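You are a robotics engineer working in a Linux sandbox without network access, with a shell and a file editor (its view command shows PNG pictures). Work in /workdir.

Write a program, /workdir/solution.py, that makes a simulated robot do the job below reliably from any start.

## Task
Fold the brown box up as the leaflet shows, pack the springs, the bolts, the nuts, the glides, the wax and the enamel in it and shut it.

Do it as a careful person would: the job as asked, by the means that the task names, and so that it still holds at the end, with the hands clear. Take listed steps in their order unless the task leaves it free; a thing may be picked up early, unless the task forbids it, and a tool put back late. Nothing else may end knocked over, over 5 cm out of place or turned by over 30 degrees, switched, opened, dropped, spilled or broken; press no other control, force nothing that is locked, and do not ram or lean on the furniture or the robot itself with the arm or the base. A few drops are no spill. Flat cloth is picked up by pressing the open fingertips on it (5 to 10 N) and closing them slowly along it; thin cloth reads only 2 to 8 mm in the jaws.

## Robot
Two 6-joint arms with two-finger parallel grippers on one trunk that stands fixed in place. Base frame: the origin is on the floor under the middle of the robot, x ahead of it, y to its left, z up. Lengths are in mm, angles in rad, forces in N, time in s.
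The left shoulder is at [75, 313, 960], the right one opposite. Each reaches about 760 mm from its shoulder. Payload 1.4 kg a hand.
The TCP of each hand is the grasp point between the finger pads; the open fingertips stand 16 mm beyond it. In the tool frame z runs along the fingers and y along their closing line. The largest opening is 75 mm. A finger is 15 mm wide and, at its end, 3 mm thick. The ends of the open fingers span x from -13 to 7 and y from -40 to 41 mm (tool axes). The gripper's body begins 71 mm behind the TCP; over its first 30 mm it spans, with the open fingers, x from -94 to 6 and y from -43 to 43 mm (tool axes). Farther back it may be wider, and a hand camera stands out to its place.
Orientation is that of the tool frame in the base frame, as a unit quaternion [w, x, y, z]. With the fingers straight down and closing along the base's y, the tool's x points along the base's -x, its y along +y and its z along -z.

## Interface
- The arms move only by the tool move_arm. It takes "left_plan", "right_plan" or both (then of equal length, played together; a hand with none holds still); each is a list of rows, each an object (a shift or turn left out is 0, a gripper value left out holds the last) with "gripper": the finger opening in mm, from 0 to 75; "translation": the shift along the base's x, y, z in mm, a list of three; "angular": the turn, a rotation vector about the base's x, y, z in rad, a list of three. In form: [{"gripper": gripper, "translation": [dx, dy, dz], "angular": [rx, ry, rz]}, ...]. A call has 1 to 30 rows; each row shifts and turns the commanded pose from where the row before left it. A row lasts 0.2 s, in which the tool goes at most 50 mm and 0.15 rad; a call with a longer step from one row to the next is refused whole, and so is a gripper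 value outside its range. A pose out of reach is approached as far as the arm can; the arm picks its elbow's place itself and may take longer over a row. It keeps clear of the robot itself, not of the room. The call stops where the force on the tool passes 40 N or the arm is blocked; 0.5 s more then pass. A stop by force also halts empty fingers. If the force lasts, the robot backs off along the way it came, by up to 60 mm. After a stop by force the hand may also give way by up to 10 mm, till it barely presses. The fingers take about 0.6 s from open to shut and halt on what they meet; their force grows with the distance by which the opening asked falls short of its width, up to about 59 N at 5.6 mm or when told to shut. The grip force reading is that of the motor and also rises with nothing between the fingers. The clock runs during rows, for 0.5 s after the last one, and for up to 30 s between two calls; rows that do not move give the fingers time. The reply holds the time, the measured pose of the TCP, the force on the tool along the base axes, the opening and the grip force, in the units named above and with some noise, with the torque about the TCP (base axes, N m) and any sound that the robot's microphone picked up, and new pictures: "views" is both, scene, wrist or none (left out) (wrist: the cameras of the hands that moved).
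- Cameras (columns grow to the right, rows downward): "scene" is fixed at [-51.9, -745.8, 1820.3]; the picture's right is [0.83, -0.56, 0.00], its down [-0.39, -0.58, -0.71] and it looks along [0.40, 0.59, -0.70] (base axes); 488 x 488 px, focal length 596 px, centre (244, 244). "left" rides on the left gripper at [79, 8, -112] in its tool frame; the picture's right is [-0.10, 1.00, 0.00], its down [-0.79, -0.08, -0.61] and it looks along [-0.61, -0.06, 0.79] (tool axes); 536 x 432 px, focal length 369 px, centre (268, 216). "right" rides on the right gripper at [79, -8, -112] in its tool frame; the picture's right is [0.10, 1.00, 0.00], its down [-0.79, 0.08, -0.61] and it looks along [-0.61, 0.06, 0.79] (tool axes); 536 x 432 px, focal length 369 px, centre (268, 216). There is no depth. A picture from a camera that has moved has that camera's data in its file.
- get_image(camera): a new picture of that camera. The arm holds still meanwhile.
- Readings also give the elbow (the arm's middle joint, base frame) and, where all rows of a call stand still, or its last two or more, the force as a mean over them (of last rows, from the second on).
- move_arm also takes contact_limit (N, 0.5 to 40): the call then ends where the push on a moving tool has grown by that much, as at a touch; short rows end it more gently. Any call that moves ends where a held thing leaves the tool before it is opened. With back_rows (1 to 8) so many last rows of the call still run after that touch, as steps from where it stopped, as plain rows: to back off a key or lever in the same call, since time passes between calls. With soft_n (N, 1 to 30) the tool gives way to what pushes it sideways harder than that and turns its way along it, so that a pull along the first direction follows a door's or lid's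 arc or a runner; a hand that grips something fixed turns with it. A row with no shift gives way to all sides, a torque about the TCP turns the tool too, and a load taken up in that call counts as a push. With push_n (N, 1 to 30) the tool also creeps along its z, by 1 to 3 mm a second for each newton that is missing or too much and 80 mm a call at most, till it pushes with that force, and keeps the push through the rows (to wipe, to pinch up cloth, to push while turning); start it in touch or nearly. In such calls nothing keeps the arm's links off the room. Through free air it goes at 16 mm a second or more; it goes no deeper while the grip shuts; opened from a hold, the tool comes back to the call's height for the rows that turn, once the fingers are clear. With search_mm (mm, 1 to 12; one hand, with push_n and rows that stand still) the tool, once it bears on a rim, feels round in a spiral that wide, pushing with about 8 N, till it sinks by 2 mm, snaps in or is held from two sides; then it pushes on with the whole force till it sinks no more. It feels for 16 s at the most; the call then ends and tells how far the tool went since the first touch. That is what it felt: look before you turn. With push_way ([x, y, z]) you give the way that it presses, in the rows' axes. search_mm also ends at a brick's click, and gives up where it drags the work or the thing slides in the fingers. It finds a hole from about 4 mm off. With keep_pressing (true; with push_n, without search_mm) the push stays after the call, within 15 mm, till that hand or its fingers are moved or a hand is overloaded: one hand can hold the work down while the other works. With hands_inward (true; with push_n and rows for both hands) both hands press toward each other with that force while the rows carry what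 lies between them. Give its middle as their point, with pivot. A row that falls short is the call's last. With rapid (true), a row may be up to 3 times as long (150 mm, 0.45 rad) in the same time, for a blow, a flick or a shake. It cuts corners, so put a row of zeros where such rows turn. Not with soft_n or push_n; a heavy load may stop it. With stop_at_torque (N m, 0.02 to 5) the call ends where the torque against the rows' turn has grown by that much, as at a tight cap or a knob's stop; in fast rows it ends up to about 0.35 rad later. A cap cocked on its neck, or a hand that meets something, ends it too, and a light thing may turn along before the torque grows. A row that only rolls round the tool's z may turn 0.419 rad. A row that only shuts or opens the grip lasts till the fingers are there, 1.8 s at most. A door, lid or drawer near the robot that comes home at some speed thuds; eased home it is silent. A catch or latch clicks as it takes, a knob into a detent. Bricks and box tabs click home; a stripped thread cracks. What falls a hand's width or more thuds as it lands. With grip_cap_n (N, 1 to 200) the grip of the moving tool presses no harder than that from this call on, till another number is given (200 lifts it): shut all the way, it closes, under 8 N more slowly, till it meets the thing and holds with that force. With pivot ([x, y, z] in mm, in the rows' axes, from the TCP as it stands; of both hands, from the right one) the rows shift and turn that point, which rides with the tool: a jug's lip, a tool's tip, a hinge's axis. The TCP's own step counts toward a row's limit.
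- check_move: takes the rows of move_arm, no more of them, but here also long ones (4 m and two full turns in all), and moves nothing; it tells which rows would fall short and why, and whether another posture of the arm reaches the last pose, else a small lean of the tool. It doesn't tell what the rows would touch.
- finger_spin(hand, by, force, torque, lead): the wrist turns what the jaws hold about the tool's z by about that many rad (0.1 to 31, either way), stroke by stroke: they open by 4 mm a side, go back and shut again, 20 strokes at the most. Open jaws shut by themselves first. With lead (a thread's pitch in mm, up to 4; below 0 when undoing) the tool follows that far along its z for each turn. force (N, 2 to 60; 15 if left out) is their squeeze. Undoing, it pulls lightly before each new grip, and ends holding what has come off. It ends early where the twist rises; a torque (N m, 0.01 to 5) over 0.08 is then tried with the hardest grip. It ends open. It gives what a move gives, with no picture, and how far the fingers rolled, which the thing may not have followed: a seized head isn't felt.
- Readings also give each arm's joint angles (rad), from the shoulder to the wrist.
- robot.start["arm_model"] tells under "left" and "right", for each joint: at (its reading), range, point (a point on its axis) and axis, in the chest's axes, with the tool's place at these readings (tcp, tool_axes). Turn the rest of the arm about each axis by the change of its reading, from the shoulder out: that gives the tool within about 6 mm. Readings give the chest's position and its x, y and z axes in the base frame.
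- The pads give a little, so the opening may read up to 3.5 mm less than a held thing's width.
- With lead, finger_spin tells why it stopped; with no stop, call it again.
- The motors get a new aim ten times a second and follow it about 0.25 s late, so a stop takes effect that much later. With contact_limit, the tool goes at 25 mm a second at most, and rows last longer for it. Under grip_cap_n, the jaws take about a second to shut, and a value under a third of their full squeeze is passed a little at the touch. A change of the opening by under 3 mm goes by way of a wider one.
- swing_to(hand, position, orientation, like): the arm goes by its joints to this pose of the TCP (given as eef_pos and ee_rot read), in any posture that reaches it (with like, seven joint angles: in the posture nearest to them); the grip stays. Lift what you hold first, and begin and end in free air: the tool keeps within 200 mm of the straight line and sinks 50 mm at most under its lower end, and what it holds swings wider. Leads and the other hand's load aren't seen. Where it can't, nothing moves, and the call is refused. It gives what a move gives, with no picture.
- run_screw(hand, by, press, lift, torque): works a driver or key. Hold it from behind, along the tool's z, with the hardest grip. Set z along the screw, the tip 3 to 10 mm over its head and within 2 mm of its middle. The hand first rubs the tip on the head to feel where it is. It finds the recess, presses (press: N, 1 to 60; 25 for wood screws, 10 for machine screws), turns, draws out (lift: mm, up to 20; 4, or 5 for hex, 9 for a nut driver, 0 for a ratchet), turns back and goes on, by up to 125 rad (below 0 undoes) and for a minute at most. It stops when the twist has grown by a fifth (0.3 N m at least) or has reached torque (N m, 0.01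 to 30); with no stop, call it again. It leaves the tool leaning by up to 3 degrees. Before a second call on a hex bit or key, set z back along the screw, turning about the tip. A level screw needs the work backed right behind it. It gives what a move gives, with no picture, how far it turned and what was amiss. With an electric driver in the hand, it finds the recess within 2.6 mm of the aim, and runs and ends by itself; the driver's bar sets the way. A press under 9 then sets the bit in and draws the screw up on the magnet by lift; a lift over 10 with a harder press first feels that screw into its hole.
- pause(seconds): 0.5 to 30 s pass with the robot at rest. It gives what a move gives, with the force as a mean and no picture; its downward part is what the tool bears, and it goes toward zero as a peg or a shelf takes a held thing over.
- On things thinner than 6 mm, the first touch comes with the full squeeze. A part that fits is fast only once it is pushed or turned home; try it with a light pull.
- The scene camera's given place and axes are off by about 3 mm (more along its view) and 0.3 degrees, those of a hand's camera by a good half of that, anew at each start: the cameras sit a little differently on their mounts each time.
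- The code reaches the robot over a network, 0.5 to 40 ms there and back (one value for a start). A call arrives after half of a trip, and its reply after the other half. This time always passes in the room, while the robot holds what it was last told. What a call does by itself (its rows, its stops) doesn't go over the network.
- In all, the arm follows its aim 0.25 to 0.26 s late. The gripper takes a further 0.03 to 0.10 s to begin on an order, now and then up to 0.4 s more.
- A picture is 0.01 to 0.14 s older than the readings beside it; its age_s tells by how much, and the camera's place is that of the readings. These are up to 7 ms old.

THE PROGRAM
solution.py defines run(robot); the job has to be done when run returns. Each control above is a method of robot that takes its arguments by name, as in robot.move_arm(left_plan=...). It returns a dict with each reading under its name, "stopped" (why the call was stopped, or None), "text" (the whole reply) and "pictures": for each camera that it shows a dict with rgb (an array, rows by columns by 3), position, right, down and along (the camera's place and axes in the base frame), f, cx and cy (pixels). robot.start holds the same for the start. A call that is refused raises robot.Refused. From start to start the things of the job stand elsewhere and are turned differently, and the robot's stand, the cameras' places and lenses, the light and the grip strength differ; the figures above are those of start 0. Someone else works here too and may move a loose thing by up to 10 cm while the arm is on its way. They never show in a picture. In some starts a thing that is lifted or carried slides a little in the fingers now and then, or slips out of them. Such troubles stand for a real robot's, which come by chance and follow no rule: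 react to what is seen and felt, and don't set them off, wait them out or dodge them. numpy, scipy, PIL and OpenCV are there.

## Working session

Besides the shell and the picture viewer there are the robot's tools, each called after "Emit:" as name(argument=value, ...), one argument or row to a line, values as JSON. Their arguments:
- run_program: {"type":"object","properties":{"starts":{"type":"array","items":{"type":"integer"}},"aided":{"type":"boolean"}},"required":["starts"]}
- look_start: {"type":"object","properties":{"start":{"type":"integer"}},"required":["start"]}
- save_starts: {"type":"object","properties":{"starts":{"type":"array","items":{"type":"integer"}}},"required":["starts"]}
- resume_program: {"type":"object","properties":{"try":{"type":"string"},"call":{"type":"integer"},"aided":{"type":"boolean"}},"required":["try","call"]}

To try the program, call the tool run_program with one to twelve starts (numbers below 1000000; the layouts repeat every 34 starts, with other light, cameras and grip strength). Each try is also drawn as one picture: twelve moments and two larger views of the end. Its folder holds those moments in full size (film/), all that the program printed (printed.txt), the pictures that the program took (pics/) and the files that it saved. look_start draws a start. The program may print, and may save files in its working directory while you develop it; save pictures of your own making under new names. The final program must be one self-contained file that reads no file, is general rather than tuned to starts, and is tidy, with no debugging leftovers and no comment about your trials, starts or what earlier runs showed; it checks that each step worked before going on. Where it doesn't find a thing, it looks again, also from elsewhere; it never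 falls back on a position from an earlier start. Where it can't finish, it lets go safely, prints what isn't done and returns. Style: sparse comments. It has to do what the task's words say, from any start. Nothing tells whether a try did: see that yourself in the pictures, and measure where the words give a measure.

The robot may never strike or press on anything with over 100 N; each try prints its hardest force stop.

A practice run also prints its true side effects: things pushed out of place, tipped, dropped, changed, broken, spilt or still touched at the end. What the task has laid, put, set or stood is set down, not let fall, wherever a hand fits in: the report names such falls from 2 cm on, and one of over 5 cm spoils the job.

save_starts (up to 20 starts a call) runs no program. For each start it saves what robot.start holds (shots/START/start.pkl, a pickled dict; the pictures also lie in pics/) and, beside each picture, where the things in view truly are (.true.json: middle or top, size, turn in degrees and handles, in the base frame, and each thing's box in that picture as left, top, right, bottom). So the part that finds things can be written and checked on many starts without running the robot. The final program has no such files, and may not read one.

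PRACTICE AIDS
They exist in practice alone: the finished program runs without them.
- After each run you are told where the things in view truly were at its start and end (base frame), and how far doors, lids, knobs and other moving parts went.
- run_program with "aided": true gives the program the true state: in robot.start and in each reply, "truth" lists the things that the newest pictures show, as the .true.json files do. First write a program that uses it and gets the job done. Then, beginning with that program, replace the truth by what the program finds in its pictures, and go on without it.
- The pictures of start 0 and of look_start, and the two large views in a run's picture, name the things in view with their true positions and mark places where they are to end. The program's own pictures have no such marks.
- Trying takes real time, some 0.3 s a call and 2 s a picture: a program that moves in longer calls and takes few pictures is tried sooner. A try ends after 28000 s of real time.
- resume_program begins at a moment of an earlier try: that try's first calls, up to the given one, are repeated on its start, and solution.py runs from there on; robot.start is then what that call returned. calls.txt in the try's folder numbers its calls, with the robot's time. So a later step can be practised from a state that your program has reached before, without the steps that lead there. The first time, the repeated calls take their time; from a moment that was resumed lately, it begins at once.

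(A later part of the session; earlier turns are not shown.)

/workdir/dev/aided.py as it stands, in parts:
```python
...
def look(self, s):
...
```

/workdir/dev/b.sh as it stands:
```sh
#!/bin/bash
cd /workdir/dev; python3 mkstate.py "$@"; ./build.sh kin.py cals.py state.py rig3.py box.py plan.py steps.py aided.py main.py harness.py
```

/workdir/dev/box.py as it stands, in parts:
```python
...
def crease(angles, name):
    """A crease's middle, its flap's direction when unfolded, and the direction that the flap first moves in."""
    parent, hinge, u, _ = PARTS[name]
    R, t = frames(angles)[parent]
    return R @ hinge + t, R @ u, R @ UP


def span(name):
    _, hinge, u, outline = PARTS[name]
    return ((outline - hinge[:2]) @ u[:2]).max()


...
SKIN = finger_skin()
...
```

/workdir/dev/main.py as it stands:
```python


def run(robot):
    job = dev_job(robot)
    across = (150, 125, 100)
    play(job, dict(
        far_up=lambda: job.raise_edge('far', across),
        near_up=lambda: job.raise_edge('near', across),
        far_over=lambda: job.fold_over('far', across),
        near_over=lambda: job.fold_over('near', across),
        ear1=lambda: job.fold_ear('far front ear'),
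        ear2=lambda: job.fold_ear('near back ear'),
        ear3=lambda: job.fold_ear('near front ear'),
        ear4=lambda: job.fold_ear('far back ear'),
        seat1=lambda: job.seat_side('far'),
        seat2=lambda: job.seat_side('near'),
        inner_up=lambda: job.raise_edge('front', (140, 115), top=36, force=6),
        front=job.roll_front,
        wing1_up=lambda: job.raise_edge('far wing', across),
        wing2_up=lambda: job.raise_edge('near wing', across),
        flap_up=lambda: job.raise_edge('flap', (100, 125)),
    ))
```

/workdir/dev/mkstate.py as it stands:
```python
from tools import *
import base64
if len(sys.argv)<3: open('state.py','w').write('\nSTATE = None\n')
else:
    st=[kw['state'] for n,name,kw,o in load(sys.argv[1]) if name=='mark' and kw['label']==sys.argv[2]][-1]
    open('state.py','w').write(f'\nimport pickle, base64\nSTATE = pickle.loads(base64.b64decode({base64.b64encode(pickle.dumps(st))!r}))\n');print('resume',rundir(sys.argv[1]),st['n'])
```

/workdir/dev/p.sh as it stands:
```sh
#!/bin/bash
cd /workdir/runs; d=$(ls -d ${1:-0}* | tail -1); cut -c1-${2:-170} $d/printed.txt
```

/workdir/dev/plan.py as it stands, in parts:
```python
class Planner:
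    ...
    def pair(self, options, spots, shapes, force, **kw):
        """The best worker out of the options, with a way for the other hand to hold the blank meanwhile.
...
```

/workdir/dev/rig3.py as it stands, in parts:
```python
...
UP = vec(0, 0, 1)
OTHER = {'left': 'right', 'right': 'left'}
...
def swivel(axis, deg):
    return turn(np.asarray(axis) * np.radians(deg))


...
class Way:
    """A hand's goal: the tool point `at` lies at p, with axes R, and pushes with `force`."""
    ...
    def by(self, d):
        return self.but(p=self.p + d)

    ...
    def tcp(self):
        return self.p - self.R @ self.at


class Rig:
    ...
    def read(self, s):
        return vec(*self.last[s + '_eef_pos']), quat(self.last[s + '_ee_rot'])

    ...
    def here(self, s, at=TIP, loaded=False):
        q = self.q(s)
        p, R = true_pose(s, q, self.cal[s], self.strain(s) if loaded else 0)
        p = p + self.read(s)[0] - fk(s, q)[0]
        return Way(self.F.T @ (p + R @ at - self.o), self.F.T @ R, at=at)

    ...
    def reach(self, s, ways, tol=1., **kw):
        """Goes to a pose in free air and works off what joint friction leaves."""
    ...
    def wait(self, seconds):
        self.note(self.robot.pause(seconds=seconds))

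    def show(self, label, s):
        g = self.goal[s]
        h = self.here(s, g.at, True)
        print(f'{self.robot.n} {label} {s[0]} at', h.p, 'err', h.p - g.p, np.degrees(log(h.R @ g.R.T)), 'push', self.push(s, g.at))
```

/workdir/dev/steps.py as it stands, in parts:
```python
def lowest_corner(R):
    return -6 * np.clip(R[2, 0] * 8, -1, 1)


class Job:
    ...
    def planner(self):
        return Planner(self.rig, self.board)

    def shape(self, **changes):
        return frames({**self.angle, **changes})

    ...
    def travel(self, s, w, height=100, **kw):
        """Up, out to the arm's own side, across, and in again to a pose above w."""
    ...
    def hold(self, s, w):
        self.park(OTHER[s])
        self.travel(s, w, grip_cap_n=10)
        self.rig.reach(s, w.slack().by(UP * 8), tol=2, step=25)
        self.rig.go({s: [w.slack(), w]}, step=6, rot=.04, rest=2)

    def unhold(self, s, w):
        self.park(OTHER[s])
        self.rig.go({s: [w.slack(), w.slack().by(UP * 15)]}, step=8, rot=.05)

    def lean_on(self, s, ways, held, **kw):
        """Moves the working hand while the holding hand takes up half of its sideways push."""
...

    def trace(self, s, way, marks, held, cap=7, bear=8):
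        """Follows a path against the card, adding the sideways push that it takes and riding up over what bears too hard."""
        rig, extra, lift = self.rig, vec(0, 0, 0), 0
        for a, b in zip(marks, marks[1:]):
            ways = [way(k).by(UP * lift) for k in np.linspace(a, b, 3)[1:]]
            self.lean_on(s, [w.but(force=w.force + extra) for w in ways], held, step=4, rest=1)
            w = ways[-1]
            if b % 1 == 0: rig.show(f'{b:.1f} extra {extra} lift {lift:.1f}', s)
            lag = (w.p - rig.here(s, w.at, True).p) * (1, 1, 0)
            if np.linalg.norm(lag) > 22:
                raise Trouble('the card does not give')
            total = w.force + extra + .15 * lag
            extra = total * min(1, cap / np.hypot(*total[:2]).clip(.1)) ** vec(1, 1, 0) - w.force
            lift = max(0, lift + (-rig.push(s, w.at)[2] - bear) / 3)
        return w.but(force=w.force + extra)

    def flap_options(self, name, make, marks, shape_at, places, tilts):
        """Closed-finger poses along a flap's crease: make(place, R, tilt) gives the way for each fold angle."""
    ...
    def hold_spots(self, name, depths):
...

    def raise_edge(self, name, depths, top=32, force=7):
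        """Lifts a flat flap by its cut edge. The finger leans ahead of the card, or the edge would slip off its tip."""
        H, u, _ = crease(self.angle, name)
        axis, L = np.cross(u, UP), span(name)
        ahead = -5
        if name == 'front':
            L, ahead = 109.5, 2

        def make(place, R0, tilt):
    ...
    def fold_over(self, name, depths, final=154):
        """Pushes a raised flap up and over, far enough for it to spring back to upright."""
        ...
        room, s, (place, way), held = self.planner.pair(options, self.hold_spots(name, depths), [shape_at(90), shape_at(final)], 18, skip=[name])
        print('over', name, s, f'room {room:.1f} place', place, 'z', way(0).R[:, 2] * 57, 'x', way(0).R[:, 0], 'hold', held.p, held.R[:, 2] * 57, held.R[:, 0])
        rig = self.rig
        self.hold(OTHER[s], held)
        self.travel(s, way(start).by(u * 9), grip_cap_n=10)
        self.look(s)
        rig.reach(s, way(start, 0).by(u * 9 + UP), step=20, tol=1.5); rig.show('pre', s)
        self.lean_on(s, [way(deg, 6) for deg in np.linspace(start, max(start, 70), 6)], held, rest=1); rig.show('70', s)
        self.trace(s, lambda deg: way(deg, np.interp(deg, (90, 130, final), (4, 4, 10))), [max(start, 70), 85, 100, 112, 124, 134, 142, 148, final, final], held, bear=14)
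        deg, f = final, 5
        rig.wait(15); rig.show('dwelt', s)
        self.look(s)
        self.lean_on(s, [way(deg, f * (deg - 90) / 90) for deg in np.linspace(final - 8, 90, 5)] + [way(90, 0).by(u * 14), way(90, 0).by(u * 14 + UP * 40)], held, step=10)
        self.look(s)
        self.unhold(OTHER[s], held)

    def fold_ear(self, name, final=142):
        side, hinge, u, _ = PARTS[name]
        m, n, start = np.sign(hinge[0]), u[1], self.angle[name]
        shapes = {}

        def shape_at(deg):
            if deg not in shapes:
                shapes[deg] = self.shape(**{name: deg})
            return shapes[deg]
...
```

Emit:
resume_program(
  try="034_start1",
  call=193,
  aided=true,
)

```text
start 1: the program ran to its end; ended at 877 s after 114 calls; force stops 0; side effects: none; picture: runs/045_start1/film.png
truly, at the start (base frame, mm): brown box middle [410.0, 52.0, 752.0], turned -180.0 degrees; springs middle [481.0, 409.0, 758.0], turned 53.0 degrees; brown box inside top [410.0, 50.0, 754.0], turned -180.0 degrees; bolts middle [496.0, 303.0, 761.0], turned -168.0 degrees; nuts middle [306.0, 376.0, 760.0], turned -105.0 degrees; glides middle [439.0, -501.0, 750.0], turned 39.0 degrees; wax middle [327.0, -497.0, 749.0], turned 58.0 degrees; enamel middle [229.0, -350.0, 756.0], turned 42.0 degrees; brown box right side middle [282.0, 52.0, 752.0], turned to 0.0 degrees (shut 90.0, open 0.0); brown box right front ear middle [282.0, 174.0, 752.0], turned to -0.0 degrees (shut 90.0, open 0.0); brown box right back ear middle [282.0, -71.0, 752.0], turned to 0.0 degrees (shut 90.0, open 0.0); brown box front wall middle [410.0, 175.0, 752.0], turned to -0.0 degrees (shut 90.0, open 0.0); brown box lid flap middle [410.0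, -303.0, 752.0], turned to 0.0 degrees (shut 90.0, open 0.0); brown box wall top middle [410.0, 205.0, 752.0], turned to 0.0 degrees (shut 90.0, open 0.0); brown box inner wall middle [410.0, 234.0, 752.0], turned to 0.0 degrees (shut 90.0, open 0.0); packing board middle [410.0, -30.0, 745.0], turned -90.0 degrees
truly, at the end (base frame, mm): brown box middle [416.0, 60.0, 753.0], turned -179.0 degrees; springs middle [481.0, 410.0, 758.0], turned 53.0 degrees; brown box inside top [416.0, 58.0, 754.0], turned -179.0 degrees; bolts middle [496.0, 303.0, 761.0], turned -168.0 degrees; nuts middle [306.0, 376.0, 760.0], turned -105.0 degrees; glides middle [439.0, -501.0, 750.0], turned 39.0 degrees; wax middle [327.0, -497.0, 749.0], turned 58.0 degrees; enamel middle [229.0, -350.0, 756.0], turned 42.0 degrees; brown box lid middle [419.0, -182.0, 752.0], turned to 0.1 degrees (shut 90.0, open 0.0); brown box back wall middle [418.0, -64.0, 753.0], turned to -0.1 degrees (shut 90.0, open 0.0); packing board middle [410.0, -29.0, 745.0], turned -90.0 degrees; brown box left lid wing middle [536.0, -184.0, 757.0], turned to 13.6 degrees (shut 90.0, open 0.0); brown box left back ear middle [489.0, -34.0, 778.0], turned to 87.7 degrees (shut 90.0, open 0.0); brown box right lid wing middle [301.0, -187.0, 753.0], turned to 0.2 degrees (shut 90.0, open 0.0); brown box lid flap middle [420.0, -295.0, 758.0], turned to 13.4 degrees (shut 90.0, open 0.0); brown box left side middle [517.0, 61.0, 779.0], turned to 91.3 degrees (shut 90.0, open 0.0)
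truly, parts that move: brown box right side turns from 90 (shut) to 0 (open) degrees: 0 at the start, 0 to 91.9 on the way, 91.2 at the end; brown box right front ear turns from 90 (shut) to 0 (open) degrees: -0 at the start, -0 to 92.6 on the way, 92.6 at the end; brown box right back ear turns from 90 (shut) to 0 (open) degrees: 0 at the start, 0 to 89.6 on the way, 89.5 at the end; brown box front wall turns from 90 (shut) to 0 (open) degrees: -0 at the start, -0 to 90.6 on the way, 89.5 at the end; brown box lid flap turns from 90 (shut) to 0 (open) degrees: 0 at the start, 0 to 30.7 on the way, 13.4 at the end; brown box wall top turns from 90 (shut) to 0 (open) degrees: 0 at the start, 0 to 97.9 on the way, 88.5 at the end; brown box inner wall turns from 90 (shut) to 0 (open) degrees: 0 at the start, 0 to 105.4 on the way, 90.7 at the end; brown box back wall turns from 90 (shut) to 0 (open) degrees: 0 at the start, -0.1 to 0.1 on the way, -0.1 at the end
4.0, 58.0, 752.0] -179.0 0 {'top': 88.5, 'inner': 90.8}
251 look [415.0, 58.0, 752.0] -179.0 0 {}
== checkpoint front 253
raise far wing right room 14.5 place 30 z [  6.    0.  -56.7] x [0. 1. 0.] hold [ -53.  -285.     3.3] [ 24.1 -11.7 -50.3] [-0.8 -0.5 -0.3]
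260 look [415.0, 59.0, 753.0] -179.0 0 {}
262 pre r at [ 148.8 -285.8    8.7] err [-0.6 -0.8 -0.6] [-0.1  0.1 -0. ] push [-0.   0.1  0.3]
263 down r at [ 145.7 -285.9    2.5] err [-2.7 -0.9 -0.8] [ 0.1  0.4 -0.1] push [ 0.1 -0.  -3.2]
264 push r at [ 143.4 -283.3    5.2] err [1.  1.7 1.9] [ 0.3 -0.3  0.3] push [-8.1 -0.1 -4.2]
265 11 r at [ 141.6 -283.6   12.4] err [0.3 1.4 0.7] [ 0.3 -0.  -0.1] push [-7.  -0.2 -0.3]
266 21 r at [ 140.2 -283.9   17.1] err [ 1.5  1.1 -2.5] [ 0.1 -0.4 -0. ] push [-8.8 -1.1  4.2]
267 32 r at [ 135.2 -284.1   25.4] err [ 0.5  0.9 -1.7] [-0.  -0.4 -0.2] push [-9.9 -1.1  4.3]
270 look [415.0, 59.0, 753.0] -179.0 0 {'far wing': 13.7}
== checkpoint wing1_up 272
raise near wing right room 9.9 place 30 z [ -5.8  11.9 -55.4] x [0.  1.  0.2] hold [  53. -225.    3.] [  4.  -41.5 -38.9] [-0.6  0.5 -0.6]
277 look [415.0, 59.0, 753.0] -179.0 0 {}
279 pre r at [-148.9 -225.8    8.2] err [ 0.5 -0.8 -0.8] [-0.   0.1 -0. ] push [-0.1  0.1 -0.2]
280 down r at [-148.1 -224.1    3.6] err [0.3 0.9 0.6] [ 0.6  0.7 -0.4] push [-0.   0.9 -6.4]
281 push r at [-143.8 -225.9    2.9] err [-1.4 -0.9 -0.1] [0.1 0.4 0.1] push [ 8.   0.8 -5. ]
282 11 r at [-142.3 -225.5   10. ] err [-0.9 -0.5 -1.3] [0.1 0.2 0.4] push [ 7.4 -0.8  1.7]
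283 21 r at [ -97.1 -220.9   15.6] err [41.7  4.1 -3.8] [ 0.9 -9.2 -0.9] push [ 0.2 -0.9  2.6]
285 look [415.0, 59.0, 753.0] -179.0 0 {}
== checkpoint wing2_up 287
raise flap right room 14.5 place 0 z [  0.   -6.  -56.7] x [-1.  0.  0.] hold [   0.  -207.5    2.9] [ 25.5  -8.  -50.3] [-0.7 -0.6 -0.3]
294 look [416.0, 59.0, 753.0] -179.0 0 {}
297 pre r at [   1.2 -385.4   10.4] err [ 1.2 -0.4  1.5] [-0.1 -0.   0.1] push [-0.2 -0.1 -2.2]
298 down r at [  -2.7 -383.6    2.8] err [-2.7  0.4 -0.1] [0.  0.6 0.3] push [ 0.3  0.1 -2.7]
299 push r at [  -2.2 -375.2    2.7] err [-2.2  2.8 -0.2] [-0.1  0.4  0.3] push [ 0.2  7.8 -3.2]
300 11 r at [  -1.3 -374.9    8.9] err [-1.3  2.1 -2.4] [-0.1  0.2  0.3] push [0.4 7.1 2.8]
301 21 r at [  -2.1 -372.3   17.3] err [-2.1  2.  -2. ] [0.2 0.5 0.4] push [0.4 7.  1.7]
302 32 r at [  -2.4 -368.    26.1] err [-2.4  2.3 -0.7] [0.2 0.6 0.6] push [-0.   6.2 -0.9]
305 look [416.0, 60.0, 753.0] -179.0 0 {'flap': 13.4}
== checkpoint flap_up 307
```

```bash
cd /workdir/dev; python3 - <<'EOF'
m=open('main.py').read()
m=m.replace("""        wing2_up=lambda: job.raise_edge('near wing', across),
        flap_up=lambda: job.raise_edge('flap', (100, 125)),
""","""        wing2_up=lambda: job.raise_edge('near wing', (100, 80)),
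        flap_up=lambda: job.raise_edge('flap', (100, 125)),
        wing1_over=lambda: job.fold_over('far wing', (125, 100), 160),
        wing2_over=lambda: job.fold_over('near wing', (125, 100), 160),
        flap_over=lambda: job.fold_over('flap', (125, 100), 130),
""")
open('main.py','w').write(m)
s=open('steps.py').read()
s=s.replace("[max(start, 70), 85, 100, 112, 124, 134, 142, 148, final, final]","[max(start, 70)] + [k for k in (85, 100, 112, 124, 134, 142, 148, 154) if k < final - 3] + [final, final]")
s=s.replace("rig.show(f'{b:.1f} extra","rig.show(f'{b:.0f} extra").replace("if b % 1 == 0: rig.show","if b % 2 == 0 and (b < 20 or b > 120): rig.show")
open('steps.py','w').write(s)
EOF
./b.sh 045 wing1_up
```

```text
resume /workdir/runs/045_start1 272
```

Emit:
resume_program(
  try="045_start1",
  call=272,
  aided=true,
)

```text
start 1: the program crashed; ended at 1004 s after 82 calls; force stops 0; side effects: spares box lid is still touched; spares box right dust is still touched; picture: runs/046_start1/film.png
truly, at the start (base frame, mm): brown box middle [410.0, 52.0, 752.0], turned -180.0 degrees; springs middle [481.0, 409.0, 758.0], turned 53.0 degrees; brown box inside top [410.0, 50.0, 754.0], turned -180.0 degrees; bolts middle [496.0, 303.0, 761.0], turned -168.0 degrees; nuts middle [306.0, 376.0, 760.0], turned -105.0 degrees; glides middle [439.0, -501.0, 750.0], turned 39.0 degrees; wax middle [327.0, -497.0, 749.0], turned 58.0 degrees; enamel middle [229.0, -350.0, 756.0], turned 42.0 degrees; brown box right side middle [282.0, 52.0, 752.0], turned to 0.0 degrees (shut 90.0, open 0.0); brown box right front ear middle [282.0, 174.0, 752.0], turned to -0.0 degrees (shut 90.0, open 0.0); brown box right back ear middle [282.0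, -71.0, 752.0], turned to 0.0 degrees (shut 90.0, open 0.0); brown box front wall middle [410.0, 175.0, 752.0], turned to -0.0 degrees (shut 90.0, open 0.0); brown box lid flap middle [410.0, -303.0, 752.0], turned to 0.0 degrees (shut 90.0, open 0.0); brown box wall top middle [410.0, 205.0, 752.0], turned to 0.0 degrees (shut 90.0, open 0.0); brown box inner wall middle [410.0, 234.0, 752.0], turned to 0.0 degrees (shut 90.0, open 0.0); packing board middle [410.0, -30.0, 745.0], turned -90.0 degrees
truly, at the end (base frame, mm): brown box middle [414.0, 71.0, 753.0], turned -180.0 degrees; springs middle [481.0, 411.0, 758.0], turned 53.0 degrees; bolts middle [496.0, 304.0, 761.0], turned -168.0 degrees; nuts middle [306.0, 377.0, 760.0], turned -105.0 degrees; glides middle [439.0, -501.0, 750.0], turned 39.0 degrees; enamel middle [228.0, -349.0, 756.0], turned 43.0 degrees; brown box lid middle [416.0, -170.0, 752.0], turned to 0.1 degrees (shut 90.0, open 0.0); brown box right lid wing middle [305.0, -175.0, 768.0], turned to 50.0 degrees (shut 90.0, open 0.0); brown box left lid wing middle [508.0, -173.0, 773.0], turned to 103.5 degrees (shut 90.0, open 0.0); brown box lid flap middle [416.0, -283.0, 757.0], turned to 12.0 degrees (shut 90.0, open 0.0); brown box back wall middle [415.0, -52.0, 752.0], turned to -0.1 degrees (shut 90.0, open 0.0); packing board middle [410.0, -29.0, 745.0], turned -90.0 degrees; brown box left back ear middle [486.0, -23.0, 778.0], turned to 87.6 degrees (shut 90.0, open 0.0); brown box right back ear middle [343.0, -23.0, 778.0], turned to 89.4 degrees (shut 90.0, open 0.0); brown box right side middle [313.0, 70.0, 779.0], turned to 91.1 degrees (shut 90.0, open 0.0); brown box left side middle [515.0, 72.0, 779.0], turned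 to 91.3 degrees (shut 90.0, open 0.0)
truly, parts that move: brown box right side turns from 90 (shut) to 0 (open) degrees: 0 at the start, 0 to 91.9 on the way, 91.1 at the end; brown box right front ear turns from 90 (shut) to 0 (open) degrees: -0 at the start, -0 to 90.7 on the way, 89.2 at the end; brown box right back ear turns from 90 (shut) to 0 (open) degrees: 0 at the start, 0 to 89.6 on the way, 89.4 at the end; brown box front wall turns from 90 (shut) to 0 (open) degrees: -0 at the start, -0 to 90.5 on the way, 43.1 at the end; brown box lid flap turns from 90 (shut) to 0 (open) degrees: 0 at the start, 0 to 28.8 on the way, 12 at the end; brown box wall top turns from 90 (shut) to 0 (open) degrees: 0 at the start, 0 to 97.9 on the way, 57.6 at the end; brown box inner wall turns from 90 (shut) to 0 (open) degrees: 0 at the start, 0 to 74 on the way, 42.4 at the end; brown box back wall turns from 90 (shut) to 0 (open) degrees: 0 at the start, -0.1 to 0.2 on the way, -0.1 at the end
 r at [  66.4 -226.8    9.7] err [-3.9 -1.8 -6.4] [-0.9  0.6  0. ] push [ 0.6 -1.5 -0.1]
332 160 extra [ 6.1 -0.2  0. ] lift 0.0 r at [  66.2 -225.8    7.3] err [-2.7 -0.8 -5.9] [-0.9  0.4  0.1] push [ 1.6 -1.3 -1.7]
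333 160 extra [ 6.5 -0.   0. ] lift 0.0 r at [  66.9 -226.6    7.8] err [-2.  -1.6 -5.5] [-0.9  0.4  0. ] push [ 2.3 -0.9 -2.7]
334 dwelt r at [  67.2 -226.4    7.6] err [-1.8 -1.4 -5.6] [-0.8  0.4 -0.1] push [ 2.  -1.1 -2.2]
335 look [412.0, 70.0, 752.0] -180.0 0 {'far wing': 172.0}
337 look [412.0, 70.0, 753.0] -180.0 0 {'far wing': 103.6}
== checkpoint wing1_over 339
over near wing right room 4.6 place 0 z [  0.   0. -57.] x [0. 1. 0.] hold [  28.  -255.     2.9] [  2.2 -41.6 -38.9] [-0.6  0.5 -0.6]
347 look [412.0, 71.0, 753.0] -180.0 0 {}
351 pre r at [-158.4 -255.9    5.4] err [-7.1 -0.9  0.1] [-0.2  2.1  0.5] push [ 1.2  0.9 -3.4]
352 70 r at [-124.2 -255.8   40.7] err [-10.3  -0.8  -2.9] [-0.4  1.8  0.5] push [ 7.2 -1.7  7.4]
Traceback (most recent call last):
  File "solution.py", line 954, in run
    _run(_Logged(robot))
    ~~~~^^^^^^^^^^^^^^^^
  File "solution.py", line 873, in run
    play(job, dict(
    ~~~~^^^^^^^^^^^
  File "solution.py", line 864, in play
    steps[name]()
    ~~~~~~~~~~~^^
  File "solution.py", line 890, in <lambda>
    wing2_over=lambda: job.fold_over('near wing', (125, 100), 160),
                       ~~~~~~~~~~~~~^^^^^^^^^^^^^^^^^^^^^^^^^^^^^^
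  File "solution.py", line 690, in fold_over
    self.trace(s, lambda deg: way(deg, np.interp(deg, (90, 130, final), (4, 4, 10))), [max(start, 70)] + [k for k in (85, 100, 112, 124, 134, 142, 148, 154) if k < final - 3] + [final, final], held, bear=14)
    ~~~~~~~~~~^^^^^^^^^^^^^^^^^^^^^^^^^^^^^^^^^^^^^^^^^^^^^^^^^^^^^^^^^^^^^^^^^^^^^^^^^^^^^^^^^^^^^^^^^^^^^^^^^^^^^^^^^^^^^^^^^^^^^^^^^^^^^^^^^^^^^^^^^^^^^^^^^^^^^^^^^^^^^^^^^^^^^^^^^^^^^^^^^^^^^^^^^^^^^^^^^
  File "solution.py", line 592, in trace
    raise Trouble('the card does not give')
<run_path>.Trouble: the card does not give
```

```bash
cd /workdir/dev; ./p.sh 046 150 | head -42
```

```text
raise near wing right room 7.6 place 0 z [ -5.8  11.9 -55.4] x [0.  1.  0.2] hold [   3. -255.    3.] [  0.1 -41.7 -38.9] [-1.   0.1 -0.1]
279 look [414.0, 62.0, 752.0] -180.0 0 {'far wing': 10.3}
281 pre r at [-149.3 -254.2    8.2] err [ 0.1  0.8 -0.8] [-0.1 -0.1 -0. ] push [ 0.4 -2.1  4.9]
282 down r at [-149.  -254.3    3.8] err [-0.6  0.7  0.8] [ 0.7  0.4 -0.5] push [-0.3  1.  -6.9]
283 push r at [-142.2 -255.3    2.9] err [ 0.2 -0.3 -0.1] [ 0.  -0.1 -0.1] push [ 7.9  0.3 -3.5]
284 11 r at [-140.9 -255.3    9.9] err [ 0.5 -0.3 -1.4] [0.  0.  0.1] push [ 7.1 -1.3  3. ]
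285 21 r at [-139.7 -255.9   16.9] err [-1.  -0.9 -2.5] [-0.4 -0.2  0.2] push [ 8.  -1.8  5.2]
286 32 r at [ -99.4 -250.7   17.6] err [35.3  4.3 -9.2] [ 1.1 -7.9 -0.6] push [ 1.4 -0.8  2.1]
288 look [414.0, 63.0, 752.0] -180.0 0 {'near wing': 5.5}
== checkpoint wing2_up 290
raise flap right room 14.5 place 0 z [  0.   -6.  -56.7] x [-1.  0.  0.] hold [   0.  -207.5    3. ] [ 25.7  -7.6 -50.3] [-0.7 -0.6 -0.3]
297 look [413.0, 64.0, 752.0] -180.0 0 {'near front ear': 89.2}
300 pre r at [  -0.4 -384.6    8.8] err [-0.4  0.4 -0.2] [0.1 0.1 0. ] push [ 0.1 -0.1  0.2]
301 down r at [  -2.6 -384.2    2.8] err [-2.6 -0.2 -0.2] [-0.3  0.6  0.1] push [ 0.3  0.2 -2.6]
302 push r at [  -1.4 -374.9    3. ] err [-1.4  3.1 -0. ] [-0.   0.3  0.2] push [ 0.   7.8 -3.6]
303 11 r at [  -0.6 -374.     9.2] err [-0.6  2.9 -2.2] [0.  0.2 0.3] push [0.4 6.9 2.3]
304 21 r at [  -1.6 -370.6   17.5] err [-1.6  3.8 -1.9] [0.5 0.6 0.4] push [0.4 6.5 0.6]
305 32 r at [  -2.6 -366.9   24.9] err [-2.6  3.4 -2. ] [0.5 0.7 0.4] push [ 0.2  6.2 -0.1]
308 look [411.0, 67.0, 752.0] -180.0 0 {'flap': 12.0}
== checkpoint flap_up 310
over far wing right room 13.8 place -30 z [  7.9   0.  -56.4] x [0. 1. 0.] hold [ -28.  -225.     2.9] [ 25.2  -9.1 -50.3] [ 0.2  1.  -0.1]
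318 look [412.0, 68.0, 753.0] -180.0 0 {}
322 pre r at [ 153.9 -224.4    8.9] err [ 3.   0.6 -0.1] [ 0.4 -0.6 -0.1] push [-0.6 -0.4  0.6]
323 70 r at [ 122.1 -221.3   43.1] err [ 8.2  3.7 -0.5] [ 0.6 -2.2  0.3] push [-8.4 -1.7  3.8]
327 124 extra [-0.2 -1.   0. ] lift 0.0 r at [  66.5 -225.    20.7] err [-14.7   0.   -6.7] [-0.2  2.9  0.6] push [-2.2 -2.2  3.2]
328 134 extra [ 2.1 -1.   0. ] lift 0.0 r at [  66.8 -225.2   18.5] err [-10.2  -0.2  -5.8] [-0.2  1.8  0.4] push [-1.1 -2.2  2.1]
329 142 extra [ 3.6 -0.9  0. ] lift 0.0 r at [  67.9 -226.4   16. ] err [-6.1 -1.4 -5.3] [-0.4  1.2  0.4] push [-0.5 -1.8  0.1]
330 148 extra [ 4.5 -0.7  0. ] lift 0.0 r at [  65.2 -227.    12.3] err [-6.8 -2.  -6.5] [-0.6  1.1  0.1] push [-0.1 -1.8  0.3]
331 154 extra [ 5.5 -0.4  0. ] lift 0.0 r at [  66.4 -226.8    9.7] err [-3.9 -1.8 -6.4] [-0.9  0.6  0. ] push [ 0.6 -1.5 -0.1]
332 160 extra [ 6.1 -0.2  0. ] lift 0.0 r at [  66.2 -225.8    7.3] err [-2.7 -0.8 -5.9] [-0.9  0.4  0.1] push [ 1.6 -1.3 -1.7]
333 160 extra [ 6.5 -0.   0. ] lift 0.0 r at [  66.9 -226.6    7.8] err [-2.  -1.6 -5.5] [-0.9  0.4  0. ] push [ 2.3 -0.9 -2.7]
334 dwelt r at [  67.2 -226.4    7.6] err [-1.8 -1.4 -5.6] [-0.8  0.4 -0.1] push [ 2.  -1.1 -2.2]
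335 look [412.0, 70.0, 752.0] -180.0 0 {'far wing': 172.0}
337 look [412.0, 70.0, 753.0] -180.0 0 {'far wing': 103.6}
== checkpoint wing1_over 339
over near wing right room 4.6 place 0 z [  0.   0. -57.] x [0. 1. 0.] hold [  28.  -255.     2.9] [  2.2 -41.6 -38.9] [-0.6  0.5 -0.6]
347 look [412.0, 71.0, 753.0] -180.0 0 {}
351 pre r at [-158.4 -255.9    5.4] err [-7.1 -0.9  0.1] [-0.2  2.1  0.5] push [ 1.2  0.9 -3.4]
352 70 r at [-124.2 -255.8   40.7] err [-10.3  -0.8  -2.9] [-0.4  1.8  0.5] push [ 7.2 -1.7  7.4]
Traceback (most recent call last):
```

```bash
cd /workdir/dev; python3 - <<'EOF'
s=open('steps.py').read()
a=s.index("    def raise_edge")
b=s.index("    def fold_ear")
s=s[:a]+'''    def pressed_to(self, s, name):
        """The angle to which the closed hand, where it now is, holds a flap."""
        H, u, n = crease(self.angle, name)
        w = self.rig.here(s, loaded=True)
        P = np.r_[SKIN, SKIN * (1, -1, 1)] @ w.R.T + w.tcp() - H
        r = np.hypot(P @ u, P @ n)
        return np.degrees(np.arctan2(P @ n, P @ u) + 1.5 / r)[r < span(name) + 1].max(initial=0)

    def raise_edge(self, name, depths, top=32, force=8, enough=9):
        """Lifts a flat flap by its cut edge. The finger leans ahead of the card, or the edge would slip off its tip."""
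        H, u, _ = crease(self.angle, name)
        axis, L = np.cross(u, UP), span(name)
        ahead = -5
        if name == 'front':
            L, ahead = 109.5, 2

        def make(place, R0, tilt):
            def way(deg, f=force, down=0, bite=2.5):
                edge = H + axis * place + swivel(axis, deg) @ (L * u + 1.5 * UP)
                at = (lowest_corner(R0), -np.sign(R0[:, 1] @ u) * (2.5 + .21 * bite), 16 - bite)
                return Way(edge, swivel(axis, max(tilt, deg + ahead)) @ R0, 0, -u * f - UP * down, at)
            return way

        def shape_at(deg):
            return self.shape(**{name: deg})
        options = self.flap_options(name, make, (0, top), shape_at, (0, -25, 25) if name == 'front' else (0, -30, 30, -60, 60), (6, 12, 18, 24))
        room, s, (place, way), held = self.planner.pair(options, self.hold_spots(name, depths), [shape_at(0)], 20, skip=[name, 'top', 'inner'])
        print('raise', name, s, f'room {room:.1f} place', place, 'z', way(0).R[:, 2] * 57, 'x', way(0).R[:, 0], 'hold', held.p, held.R[:, 2] * 57, held.R[:, 0])
        rig = self.rig
        self.hold(OTHER[s], held)
        self.travel(s, way(0).by(u * 7), grip_cap_n=10)
        self.look(s)
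        for _ in range(4):
            Q, t = self.shape()['inner' if name == 'front' else name]
            bite = min(9, (Q @ (H + L * u + 1.5 * UP) + t)[2] - .5)
            start = np.degrees(np.arcsin((bite - 2.5) / L))
            rig.reach(s, way(start, 0, 0, bite).by(u * 7 + UP * 6), step=20); rig.show('pre', s)
            self.lean_on(s, [way(start, 0, down, bite).by(u * 6) for down in (0, 3)], held, step=3, rest=2)
            self.lean_on(s, [way(start, force + 1, 3, bite)], held, rest=3); rig.show('push', s)
            for a, deg in zip(np.linspace(start, top, 4), np.linspace(start, top, 4)[1:]):
                self.lean_on(s, [way(k, force, 0, bite) for k in ((a + deg) / 2, deg)], held, step=3, rot=.03, rest=2); rig.show(f'{deg:.0f}', s)
                if (rig.here(s, rig.goal[s].at, True).p - way(deg).p) @ u < -12:
                    self.lean_on(s, [way(deg, 0).by(UP * 15), way(deg, 0).by(UP * 15 + u * 14)], held)
                    break
            else:
                rig.wait(8)
                back = [way(deg * k, f * force, 0, bite) for k, f in ((.8, .6), (.6, .3), (.45, 0))]
                self.lean_on(s, back + [back[-1].by(u * 12), back[-1].by(u * 14 + UP * 25)], held, step=5, rot=.04)
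            self.look(s)
            if self.angle[name] > enough:
                break
        self.unhold(OTHER[s], held)

    def fold_over(self, name, depths, final=153):
        """Pushes a raised flap up and over, far enough for it to spring back to upright."""
        H, u, _ = crease(self.angle, name)
        axis, L, start = np.cross(u, UP), span(name), self.angle[name]
        bite = min(15, L * np.sin(np.radians(start)) - 1.5)

        def make(place, R0, tilt):
            x, face = lowest_corner(R0), -np.sign(R0[:, 1] @ u)
            flat = 102 + tilt

            def way(deg, f=1):
                Q, R = swivel(axis, deg), swivel(axis, tilt) @ R0
                force = f * np.interp(deg, (70, 100, 150), (5, 3.5, 3)) * (Q @ UP if deg > 90 else -u)
                if deg > flat:
                    return Way(H + axis * place + Q @ ((L - 15) * u - 1.5 * UP), R, 0, force, (x, face * 2, 16))
                depth = min(15, bite + max(0, deg - 75) / 4)
                return Way(H + axis * place + Q @ (L * u - 1.5 * UP), R, 0, force, (x, face * (3 + .21 * depth), 16 - depth))
            return way

        def shape_at(deg):
            return self.shape(**{name: deg})
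        options = self.flap_options(name, make, (start, 90, final), shape_at, (0, -30, 30, -60, 60), (0, 8, 16, 24))
        room, s, (place, way), held = self.planner.pair(options, self.hold_spots(name, depths), [shape_at(90), shape_at(final)], 18, skip=[name])
        print('over', name, s, f'room {room:.1f} place', place, 'z', way(0).R[:, 2] * 57, 'x', way(0).R[:, 0], 'hold', held.p, held.R[:, 2] * 57, held.R[:, 0])
        rig = self.rig
        self.hold(OTHER[s], held)
        self.travel(s, way(start).by(u * 9), grip_cap_n=10)
        self.look(s)
        rig.reach(s, way(start, 0).by(u * 9 + UP), step=20, tol=1.5); rig.show('pre', s)
        self.lean_on(s, [way(start, 0), way(start)], held, rest=1)
        marks = np.r_[np.linspace(start, 100, 6), np.linspace(100, final - 6, 5)[1:]]
        end = self.trace(s, way, marks, held, bear=14, done=lambda: self.pressed_to(s, name) > final - 3)
        for seconds in (1, 2, 4, 8):
            short = final - self.pressed_to(s, name)
            print(f'   short {short:.1f}', end='')
            end = end.by(-UP * np.clip(short * .6, -3, 4))
            self.lean_on(s, [end], held, rest=1)
            rig.wait(seconds)
        rig.show(f'dwelt {self.pressed_to(s, name):.1f}', s)
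        self.look(s)
        self.lean_on(s, [way(deg, (deg - 90) / 90) for deg in np.linspace(final - 8, 90, 5)] + [way(90, 0).by(u * 14), way(90, 0).by(u * 14 + UP * 40)], held, step=10)
        self.look(s)
        self.unhold(OTHER[s], held)

'''+s[b:]
s=s.replace("def trace(self, s, way, marks, held, cap=7, bear=8):","def trace(self, s, way, marks, held, cap=8, bear=8, done=lambda: False):")
s=s.replace("            if b % 2 == 0 and (b < 20 or b > 120): rig.show(f'{b:.0f} extra {extra} lift {lift:.1f}', s)\n","            if b % 2 == 0 or b > 12: rig.show(f'{b:.0f} extra {extra} lift {lift:.1f}', s)\n            if done():\n                break\n")
open('steps.py','w').write(s)
m=open('main.py').read()
m=m.replace("lambda: job.raise_edge('far wing', across)","lambda: job.raise_edge('far wing', (125, 100))").replace("top=36, force=6)","top=36, force=6, enough=7)")
m=m.replace("(125, 100), 160)","(125, 100), 156)")
open('main.py','w').write(m)
EOF
./b.sh
```

```text
(no output)
```

Emit:
run_program(
  starts=[1],
  aided=true,
)

```text
start 1: the program ran to its end; ended at 1151 s after 418 calls; force stops 0; side effects: none; picture: runs/047_start1/film.png
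truly, at the start (base frame, mm): brown box middle [410.0, 52.0, 752.0], turned -180.0 degrees; springs middle [481.0, 409.0, 758.0], turned 53.0 degrees; brown box inside top [410.0, 50.0, 754.0], turned -180.0 degrees; bolts middle [496.0, 303.0, 761.0], turned -168.0 degrees; nuts middle [306.0, 376.0, 760.0], turned -105.0 degrees; glides middle [439.0, -501.0, 750.0], turned 39.0 degrees; wax middle [327.0, -497.0, 749.0], turned 58.0 degrees; enamel middle [229.0, -350.0, 756.0], turned 42.0 degrees; brown box right side middle [282.0, 52.0, 752.0], turned to 0.0 degrees (shut 90.0, open 0.0); brown box right front ear middle [282.0, 174.0, 752.0], turned to -0.0 degrees (shut 90.0, open 0.0); brown box right back ear middle [282.0, -71.0, 752.0], turned to 0.0 degrees (shut 90.0, open 0.0); brown box front wall middle [410.0, 175.0, 752.0], turned to -0.0 degrees (shut 90.0, open 0.0); brown box lid flap middle [410.0, -303.0, 752.0], turned to 0.0 degrees (shut 90.0, open 0.0); brown box wall top middle [410.0, 205.0, 752.0], turned to 0.0 degrees (shut 90.0, open 0.0); brown box inner wall middle [410.0, 234.0, 752.0], turned to 0.0 degrees (shut 90.0, open 0.0); packing board middle [410.0, -30.0, 745.0], turned -90.0 degrees
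truly, at the end (base frame, mm): brown box middle [416.0, 60.0, 753.0], turned -179.0 degrees; springs middle [481.0, 410.0, 758.0], turned 53.0 degrees; brown box inside top [416.0, 58.0, 754.0], turned -179.0 degrees; bolts middle [496.0, 303.0, 761.0], turned -168.0 degrees; nuts middle [306.0, 376.0, 760.0], turned -105.0 degrees; glides middle [439.0, -501.0, 750.0], turned 39.0 degrees; wax middle [327.0, -497.0, 749.0], turned 58.0 degrees; enamel middle [229.0, -350.0, 756.0], turned 42.0 degrees; brown box lid middle [420.0, -182.0, 752.0], turned to 0.1 degrees (shut 90.0, open 0.0); brown box back wall middle [418.0, -64.0, 753.0], turned to -0.1 degrees (shut 90.0, open 0.0); brown box right lid wing middle [325.0, -187.0, 773.0], turned to 94.6 degrees (shut 90.0, open 0.0); brown box left lid wing middle [514.0, -183.0, 773.0], turned to 98.4 degrees (shut 90.0, open 0.0); packing board middle [411.0, -29.0, 745.0], turned -90.0 degrees; brown box right back ear middle [345.0, -36.0, 780.0], turned to 88.3 degrees (shut 90.0, open 0.0); brown box left back ear middle [490.0, -34.0, 780.0], turned to 86.0 degrees (shut 90.0, open 0.0); brown box lid flap middle [422.0, -279.0, 774.0], turned to 75.5 degrees (shut 90.0, open 0.0)
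truly, parts that move: brown box right side turns from 90 (shut) to 0 (open) degrees: 0 at the start, 0 to 147 on the way, 89 at the end; brown box right front ear turns from 90 (shut) to 0 (open) degrees: -0 at the start, -28.3 to 146.3 on the way, 90.2 at the end; brown box right back ear turns from 90 (shut) to 0 (open) degrees: 0 at the start, -28.2 to 148.8 on the way, 88.3 at the end; brown box front wall turns from 90 (shut) to 0 (open) degrees: -0 at the start, -0 to 90.7 on the way, 89.5 at the end; brown box lid flap turns from 90 (shut) to 0 (open) degrees: 0 at the start, 0 to 128.3 on the way, 75.5 at the end; brown box wall top turns from 90 (shut) to 0 (open) degrees: 0 at the start, -1.4 to 97.5 on the way, 85.6 at the end; brown box inner wall turns from 90 (shut) to 0 (open) degrees: 0 at the start, -1 to 110 on the way, 93.6 at the end; brown box right lid wing turns from 90 (shut) to 0 (open) degrees: 0 at the start, 0 to 157.8 on the way, 94.6 at the end
]
369 112 extra [0.2 0.4 0. ] lift 0.0 r at [ -92.2 -255.2   31.9] err [-5.4 -0.2  2. ] [-0.3  1.   0. ] push [ 4.2  1.7 -6.4]
370 125 extra [1.  0.4 0. ] lift 0.0 r at [ -83.4 -255.6   29.5] err [-2.6 -0.6  2.6] [-0.3  0.6 -0.2] push [ 4.3  2.1 -8.3]
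371 138 extra [1.4 0.5 0. ] lift 0.0 r at [ -77.7 -255.8   24.5] err [-2.1 -0.8  1.7] [-0.4  0.1 -0.2] push [ 3.7  1.7 -5.8]
372 150 extra [1.7 0.6 0. ] lift 0.0 r at [ -73.  -255.3   19.8] err [-1.5 -0.3  2.1] [-0.3  0.  -0.1] push [ 3.5  1.8 -7. ]
   short 9.7   short 0.3   short -0.3   short -0.4380 dwelt 156.5 r at [ -70.3 -255.8   14.9] err [ 1.1 -0.8  0.9] [-0.1 -1.  -0.2] push [ 3.   1.2 -4.4]
381 look [417.0, 59.0, 753.0] -179.0 0 {'near wing': 157.8}
383 look [417.0, 59.0, 753.0] -179.0 0 {'near wing': 94.7}
== checkpoint wing2_over 385
over flap right room 13.7 place 0 z [  0.   0. -57.] x [-1.  0.  0.] hold [   0.  -207.5    2.8] [  9.  -11.7 -55.1] [-0.8 -0.6 -0. ]
392 look [417.0, 59.0, 752.0] -179.0 0 {}
395 pre r at [   0.5 -385.5   12.6] err [ 0.5  0.2 -0.4] [ 0.1 -0.  -0.1] push [ 0.1 -0.1  0.3]
397 33 extra [0. 0. 0.] lift 0.0 r at [  -2.7 -368.5   24.8] err [-2.7  3.1  0.5] [-0.1  0.1  0. ] push [0.  4.7 0.2]
398 50 extra [ 0.4 -0.5  0. ] lift 0.0 r at [  -2.  -359.7   36. ] err [-2.   3.5  1.3] [ 0.1  0.3 -0.1] push [ 0.4  4.2 -1.1]
399 66 extra [ 0.7 -1.   0. ] lift 0.0 r at [  -3.8 -348.1   43.2] err [-3.8  4.   1.1] [ 0.7  0.3 -0.2] push [ 0.7  3.2 -0.4]
400 83 extra [ 1.3 -1.6  0. ] lift 0.0 r at [  -3.6 -338.5   47.6] err [-3.6  1.   1.5] [0.1 0.2 0.3] push [ 1.2  2.6 -1.1]
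401 100 extra [ 1.8 -1.7  0. ] lift 0.0 r at [  -1.5 -327.8   48.4] err [-1.5 -1.6  2.3] [-0.7 -0.1  0.3] push [ 1.4  2.5 -3.1]
402 106 extra [ 2.  -1.5  0. ] lift 0.0 r at [   0.3 -327.    33.3] err [ 0.3 -1.4  2.5] [-0.7 -0.2  0.3] push [ 1.5  2.4 -4.2]
403 112 extra [ 2.  -1.3  0. ] lift 0.0 r at [   1.1 -325.2   32.6] err [ 1.1 -2.7  2.6] [-0.9 -0.3  0.3] push [ 1.4  2.8 -4.8]
404 118 extra [ 1.8 -0.9  0. ] lift 0.0 r at [   0.7 -321.2   30.5] err [ 0.7 -1.6  1.8] [-1.  -0.5  0.2] push [ 1.1  2.9 -3.7]
405 124 extra [ 1.7 -0.6  0. ] lift 0.0 r at [   0.6 -318.5   28.5] err [ 0.6 -1.8  1.2] [-1.  -0.7  0.2] push [ 1.   2.9 -3.2]
   short 8.2   short -1.6   short -0.9   short 0.4413 dwelt 129.8 r at [   1.  -315.3   25.7] err [1.  1.5 1.3] [-0.2 -1.2 -0.2] push [ 0.5  2.3 -2.8]
414 look [416.0, 60.0, 752.0] -179.0 0 {'flap': 127.6}
416 look [416.0, 60.0, 752.0] -179.0 0 {'flap': 75.5}
== checkpoint flap_over 418
```

```bash
cd /workdir/dev; ./p.sh 047 135 | grep -v "checkpoint" | grep -v ' pre ' | head -150 | cut -c1-135 | awk 'NR<=200' | grep -E "look|^over|^raise|dwelt|STOP|HEARD|refused" 
```

```text
raise far left room 14.1 place -30 z [ 11.9   0.  -55.8] x [ 0. -1.  0.] hold [-48.4  30.    3. ] [ 14.1   4.2 -55.1] [ 0.1 -1.  -0. ]
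6 look [410.0, 52.0, 752.0] -180.0 0 {}
18 look [410.0, 52.0, 752.0] -180.0 0 {'far': 14.9}
raise near left room 11.0 place -30 z [ -5.8 -11.9 -55.4] x [-0.   1.  -0.2] hold [ 48.4 -60.    3. ] [ -9.8  33.7 -44.9] [-0.8 -0.5 -0
25 look [410.0, 52.0, 752.0] -180.0 0 {}
37 look [410.0, 53.0, 752.0] -180.0 0 {'near': 16.0}
over far left room 13.8 place -60 z [  7.9   0.  -56.4] x [ 0. -1.  0.] hold [-48.4  60.    3. ] [ 25.3   8.7 -50.3] [ 0.2 -1.  -0.1]
46 look [410.0, 54.0, 752.0] 180.0 0 {}
   short 17.7   short 10.4   short 11.5   short 8.965 dwelt 141.5 l at [88.1 60.1 15.1] err [17.7  0.1  7.6] [ 0.2 -4.1  0.7] push [-4.
66 look [411.0, 54.0, 752.0] -180.0 0 {'far': 140.5, 'far front ear': -13.2}
68 look [411.0, 54.0, 752.0] -180.0 0 {'far': 84.2, 'far front ear': -2.7}
over near left room 9.9 place 0 z [  0.  -11.9 -55.8] x [ 0.   1.  -0.2] hold [ 23.4 -30.    3. ] [-14.9  39.  -38.9] [-0.2 -0.7 -0.7]
75 look [412.0, 54.0, 752.0] -180.0 0 {'far back ear': -2.6}
   short 13.6   short 11.6   short 8.8   short 4.094 dwelt 154.0 l at [-79.2   5.3  14.6] err [-8.7  5.3  5.5] [1.  2.  0.3] push [  6.
95 look [413.0, 54.0, 752.0] -180.0 0 {'near': 147.0, 'near front ear': -28.3, 'near back ear': -28.2}
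97 look [413.0, 54.0, 752.0] -180.0 0 {'near': 87.6, 'near front ear': -13.3, 'near back ear': -13.3}
105 look [413.0, 54.0, 752.0] -180.0 0 {}
109 look [414.0, 54.0, 752.0] -180.0 0 {'far': 81.8, 'far front ear': 144.9}
111 look [414.0, 54.0, 752.0] -180.0 0 {'far': 79.5, 'far front ear': 86.4}
119 look [414.0, 54.0, 752.0] -180.0 0 {}
125 look [414.0, 54.0, 752.0] -180.0 0 {'near': 84.4, 'near back ear': 148.8}
127 look [414.0, 54.0, 752.0] -180.0 0 {'near': 83.5, 'near back ear': 88.9}
135 look [414.0, 54.0, 752.0] -180.0 0 {}
140 look [414.0, 54.0, 752.0] -180.0 0 {'near front ear': 146.3}
142 look [414.0, 54.0, 752.0] -179.0 0 {'near front ear': 87.3}
151 look [414.0, 54.0, 752.0] -179.0 0 {}
156 look [414.0, 54.0, 752.0] -179.0 0 {'far': 80.6, 'far back ear': 144.9}
158 look [414.0, 54.0, 752.0] -179.0 0 {'far': 79.6, 'far back ear': 86.4}
164 look [414.0, 54.0, 752.0] -179.0 0 {'far': 92.0, 'far front ear': 82.4}
166 look [414.0, 54.0, 752.0] -179.0 0 {'far': 84.7, 'far front ear': 83.5}
171 look [414.0, 54.0, 752.0] -179.0 0 {'near': 91.9}
173 look [414.0, 54.0, 752.0] -179.0 0 {'near': 88.2}
raise front left room 14.9 place 0 z [  0.    6.  -56.7] x [-1.  0.  0.] hold [  0.  -43.7   3. ] [ 20.4  17.3 -50.3] [-0.9  0.1 -0.3]
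180 look [414.0, 54.0, 752.0] -179.0 0 {}
188 look [414.0, 54.0, 752.0] -179.0 0 {'front': 3.9, 'top': -1.4, 'inner': -1.0}
198 look [414.0, 54.0, 752.0] -179.0 0 {'front': 11.1, 'top': 0.8, 'inner': 0.9}
206 look [414.0, 54.0, 752.0] -179.0 0 {}
  STOP stopped in row 3 (left hand): the held thing left the tool; the comman []
241 look [415.0, 55.0, 752.0] -179.0 0 {'front': 90.5, 'top': 87.3, 'inner': 74.1, 'near': 90.0, 'near front ear': 90.2, 'far': 89.4, '
243 look [415.0, 55.0, 752.0] -179.0 0 {'top': 70.1, 'inner': 110.0, 'near': 88.7, 'far': 88.3}
245 look [415.0, 55.0, 752.0] -179.0 0 {'top': 74.2, 'inner': 106.0}
   HEARD 246 heard click, click
247 look [415.0, 55.0, 752.0] -179.0 0 {'top': 80.9, 'inner': 99.5}
255 look [415.0, 55.0, 752.0] -179.0 0 {'top': 85.5, 'inner': 93.7}
257 look [415.0, 55.0, 752.0] -179.0 0 {}
raise far wing right room 13.6 place 0 z [ 11.9   0.  -55.8] x [ 0. -1.  0.] hold [ -28.  -255.     3.3] [ 14.4 -22.6 -50.3] [ 0.3  0.9
267 look [415.0, 56.0, 753.0] -179.0 0 {}
279 look [415.0, 56.0, 752.0] -179.0 0 {'far wing': 16.0}
raise near wing right room 7.6 place 0 z [ -5.8  11.9 -55.4] x [0.  1.  0.2] hold [   3. -255.    3.] [ -0.  -41.7 -38.9] [-1.   0.1 -0
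288 look [414.0, 56.0, 753.0] -179.0 0 {}
298 look [415.0, 57.0, 752.0] -179.0 0 {'near wing': 16.2}
raise flap right room 14.3 place 0 z [  0.   -6.  -56.7] x [-1.  0.  0.] hold [   0.  -207.5    2.8] [ 25.5  -8.  -50.3] [-0.7 -0.6 -0.
305 look [415.0, 57.0, 752.0] -179.0 0 {}
316 look [415.0, 58.0, 752.0] -179.0 0 {'flap': 15.9}
over far wing right room 12.1 place 0 z [  7.9   0.  -56.4] x [0. 1. 0.] hold [ -28.  -255.     2.9] [ 18.9 -29.5 -44.9] [ 0.3  0.9 -0.
324 look [416.0, 58.0, 753.0] -179.0 0 {}
   short 9.7   short -2.8   short 3.2   short -9.8346 dwelt 159.0 r at [  64.9 -258.7   15.8] err [-6.5 -3.7 -0.9] [-1.4  0.9 -0.6] pus
347 look [416.0, 58.0, 753.0] -179.0 0 {'far wing': 160.6}
349 look [416.0, 58.0, 753.0] -179.0 0 {'far wing': 98.5}
over near wing right room 7.4 place 0 z [  0.   0. -57.] x [0. 1. 0.] hold [  28.  -255.     2.7] [  1.5 -41.7 -38.9] [-0.6  0.5 -0.6]
358 look [416.0, 59.0, 753.0] -179.0 0 {}
   short 9.7   short 0.3   short -0.3   short -0.4380 dwelt 156.5 r at [ -70.3 -255.8   14.9] err [ 1.1 -0.8  0.9] [-0.1 -1.  -0.2] pus
381 look [417.0, 59.0, 753.0] -179.0 0 {'near wing': 157.8}
383 look [417.0, 59.0, 753.0] -179.0 0 {'near wing': 94.7}
```

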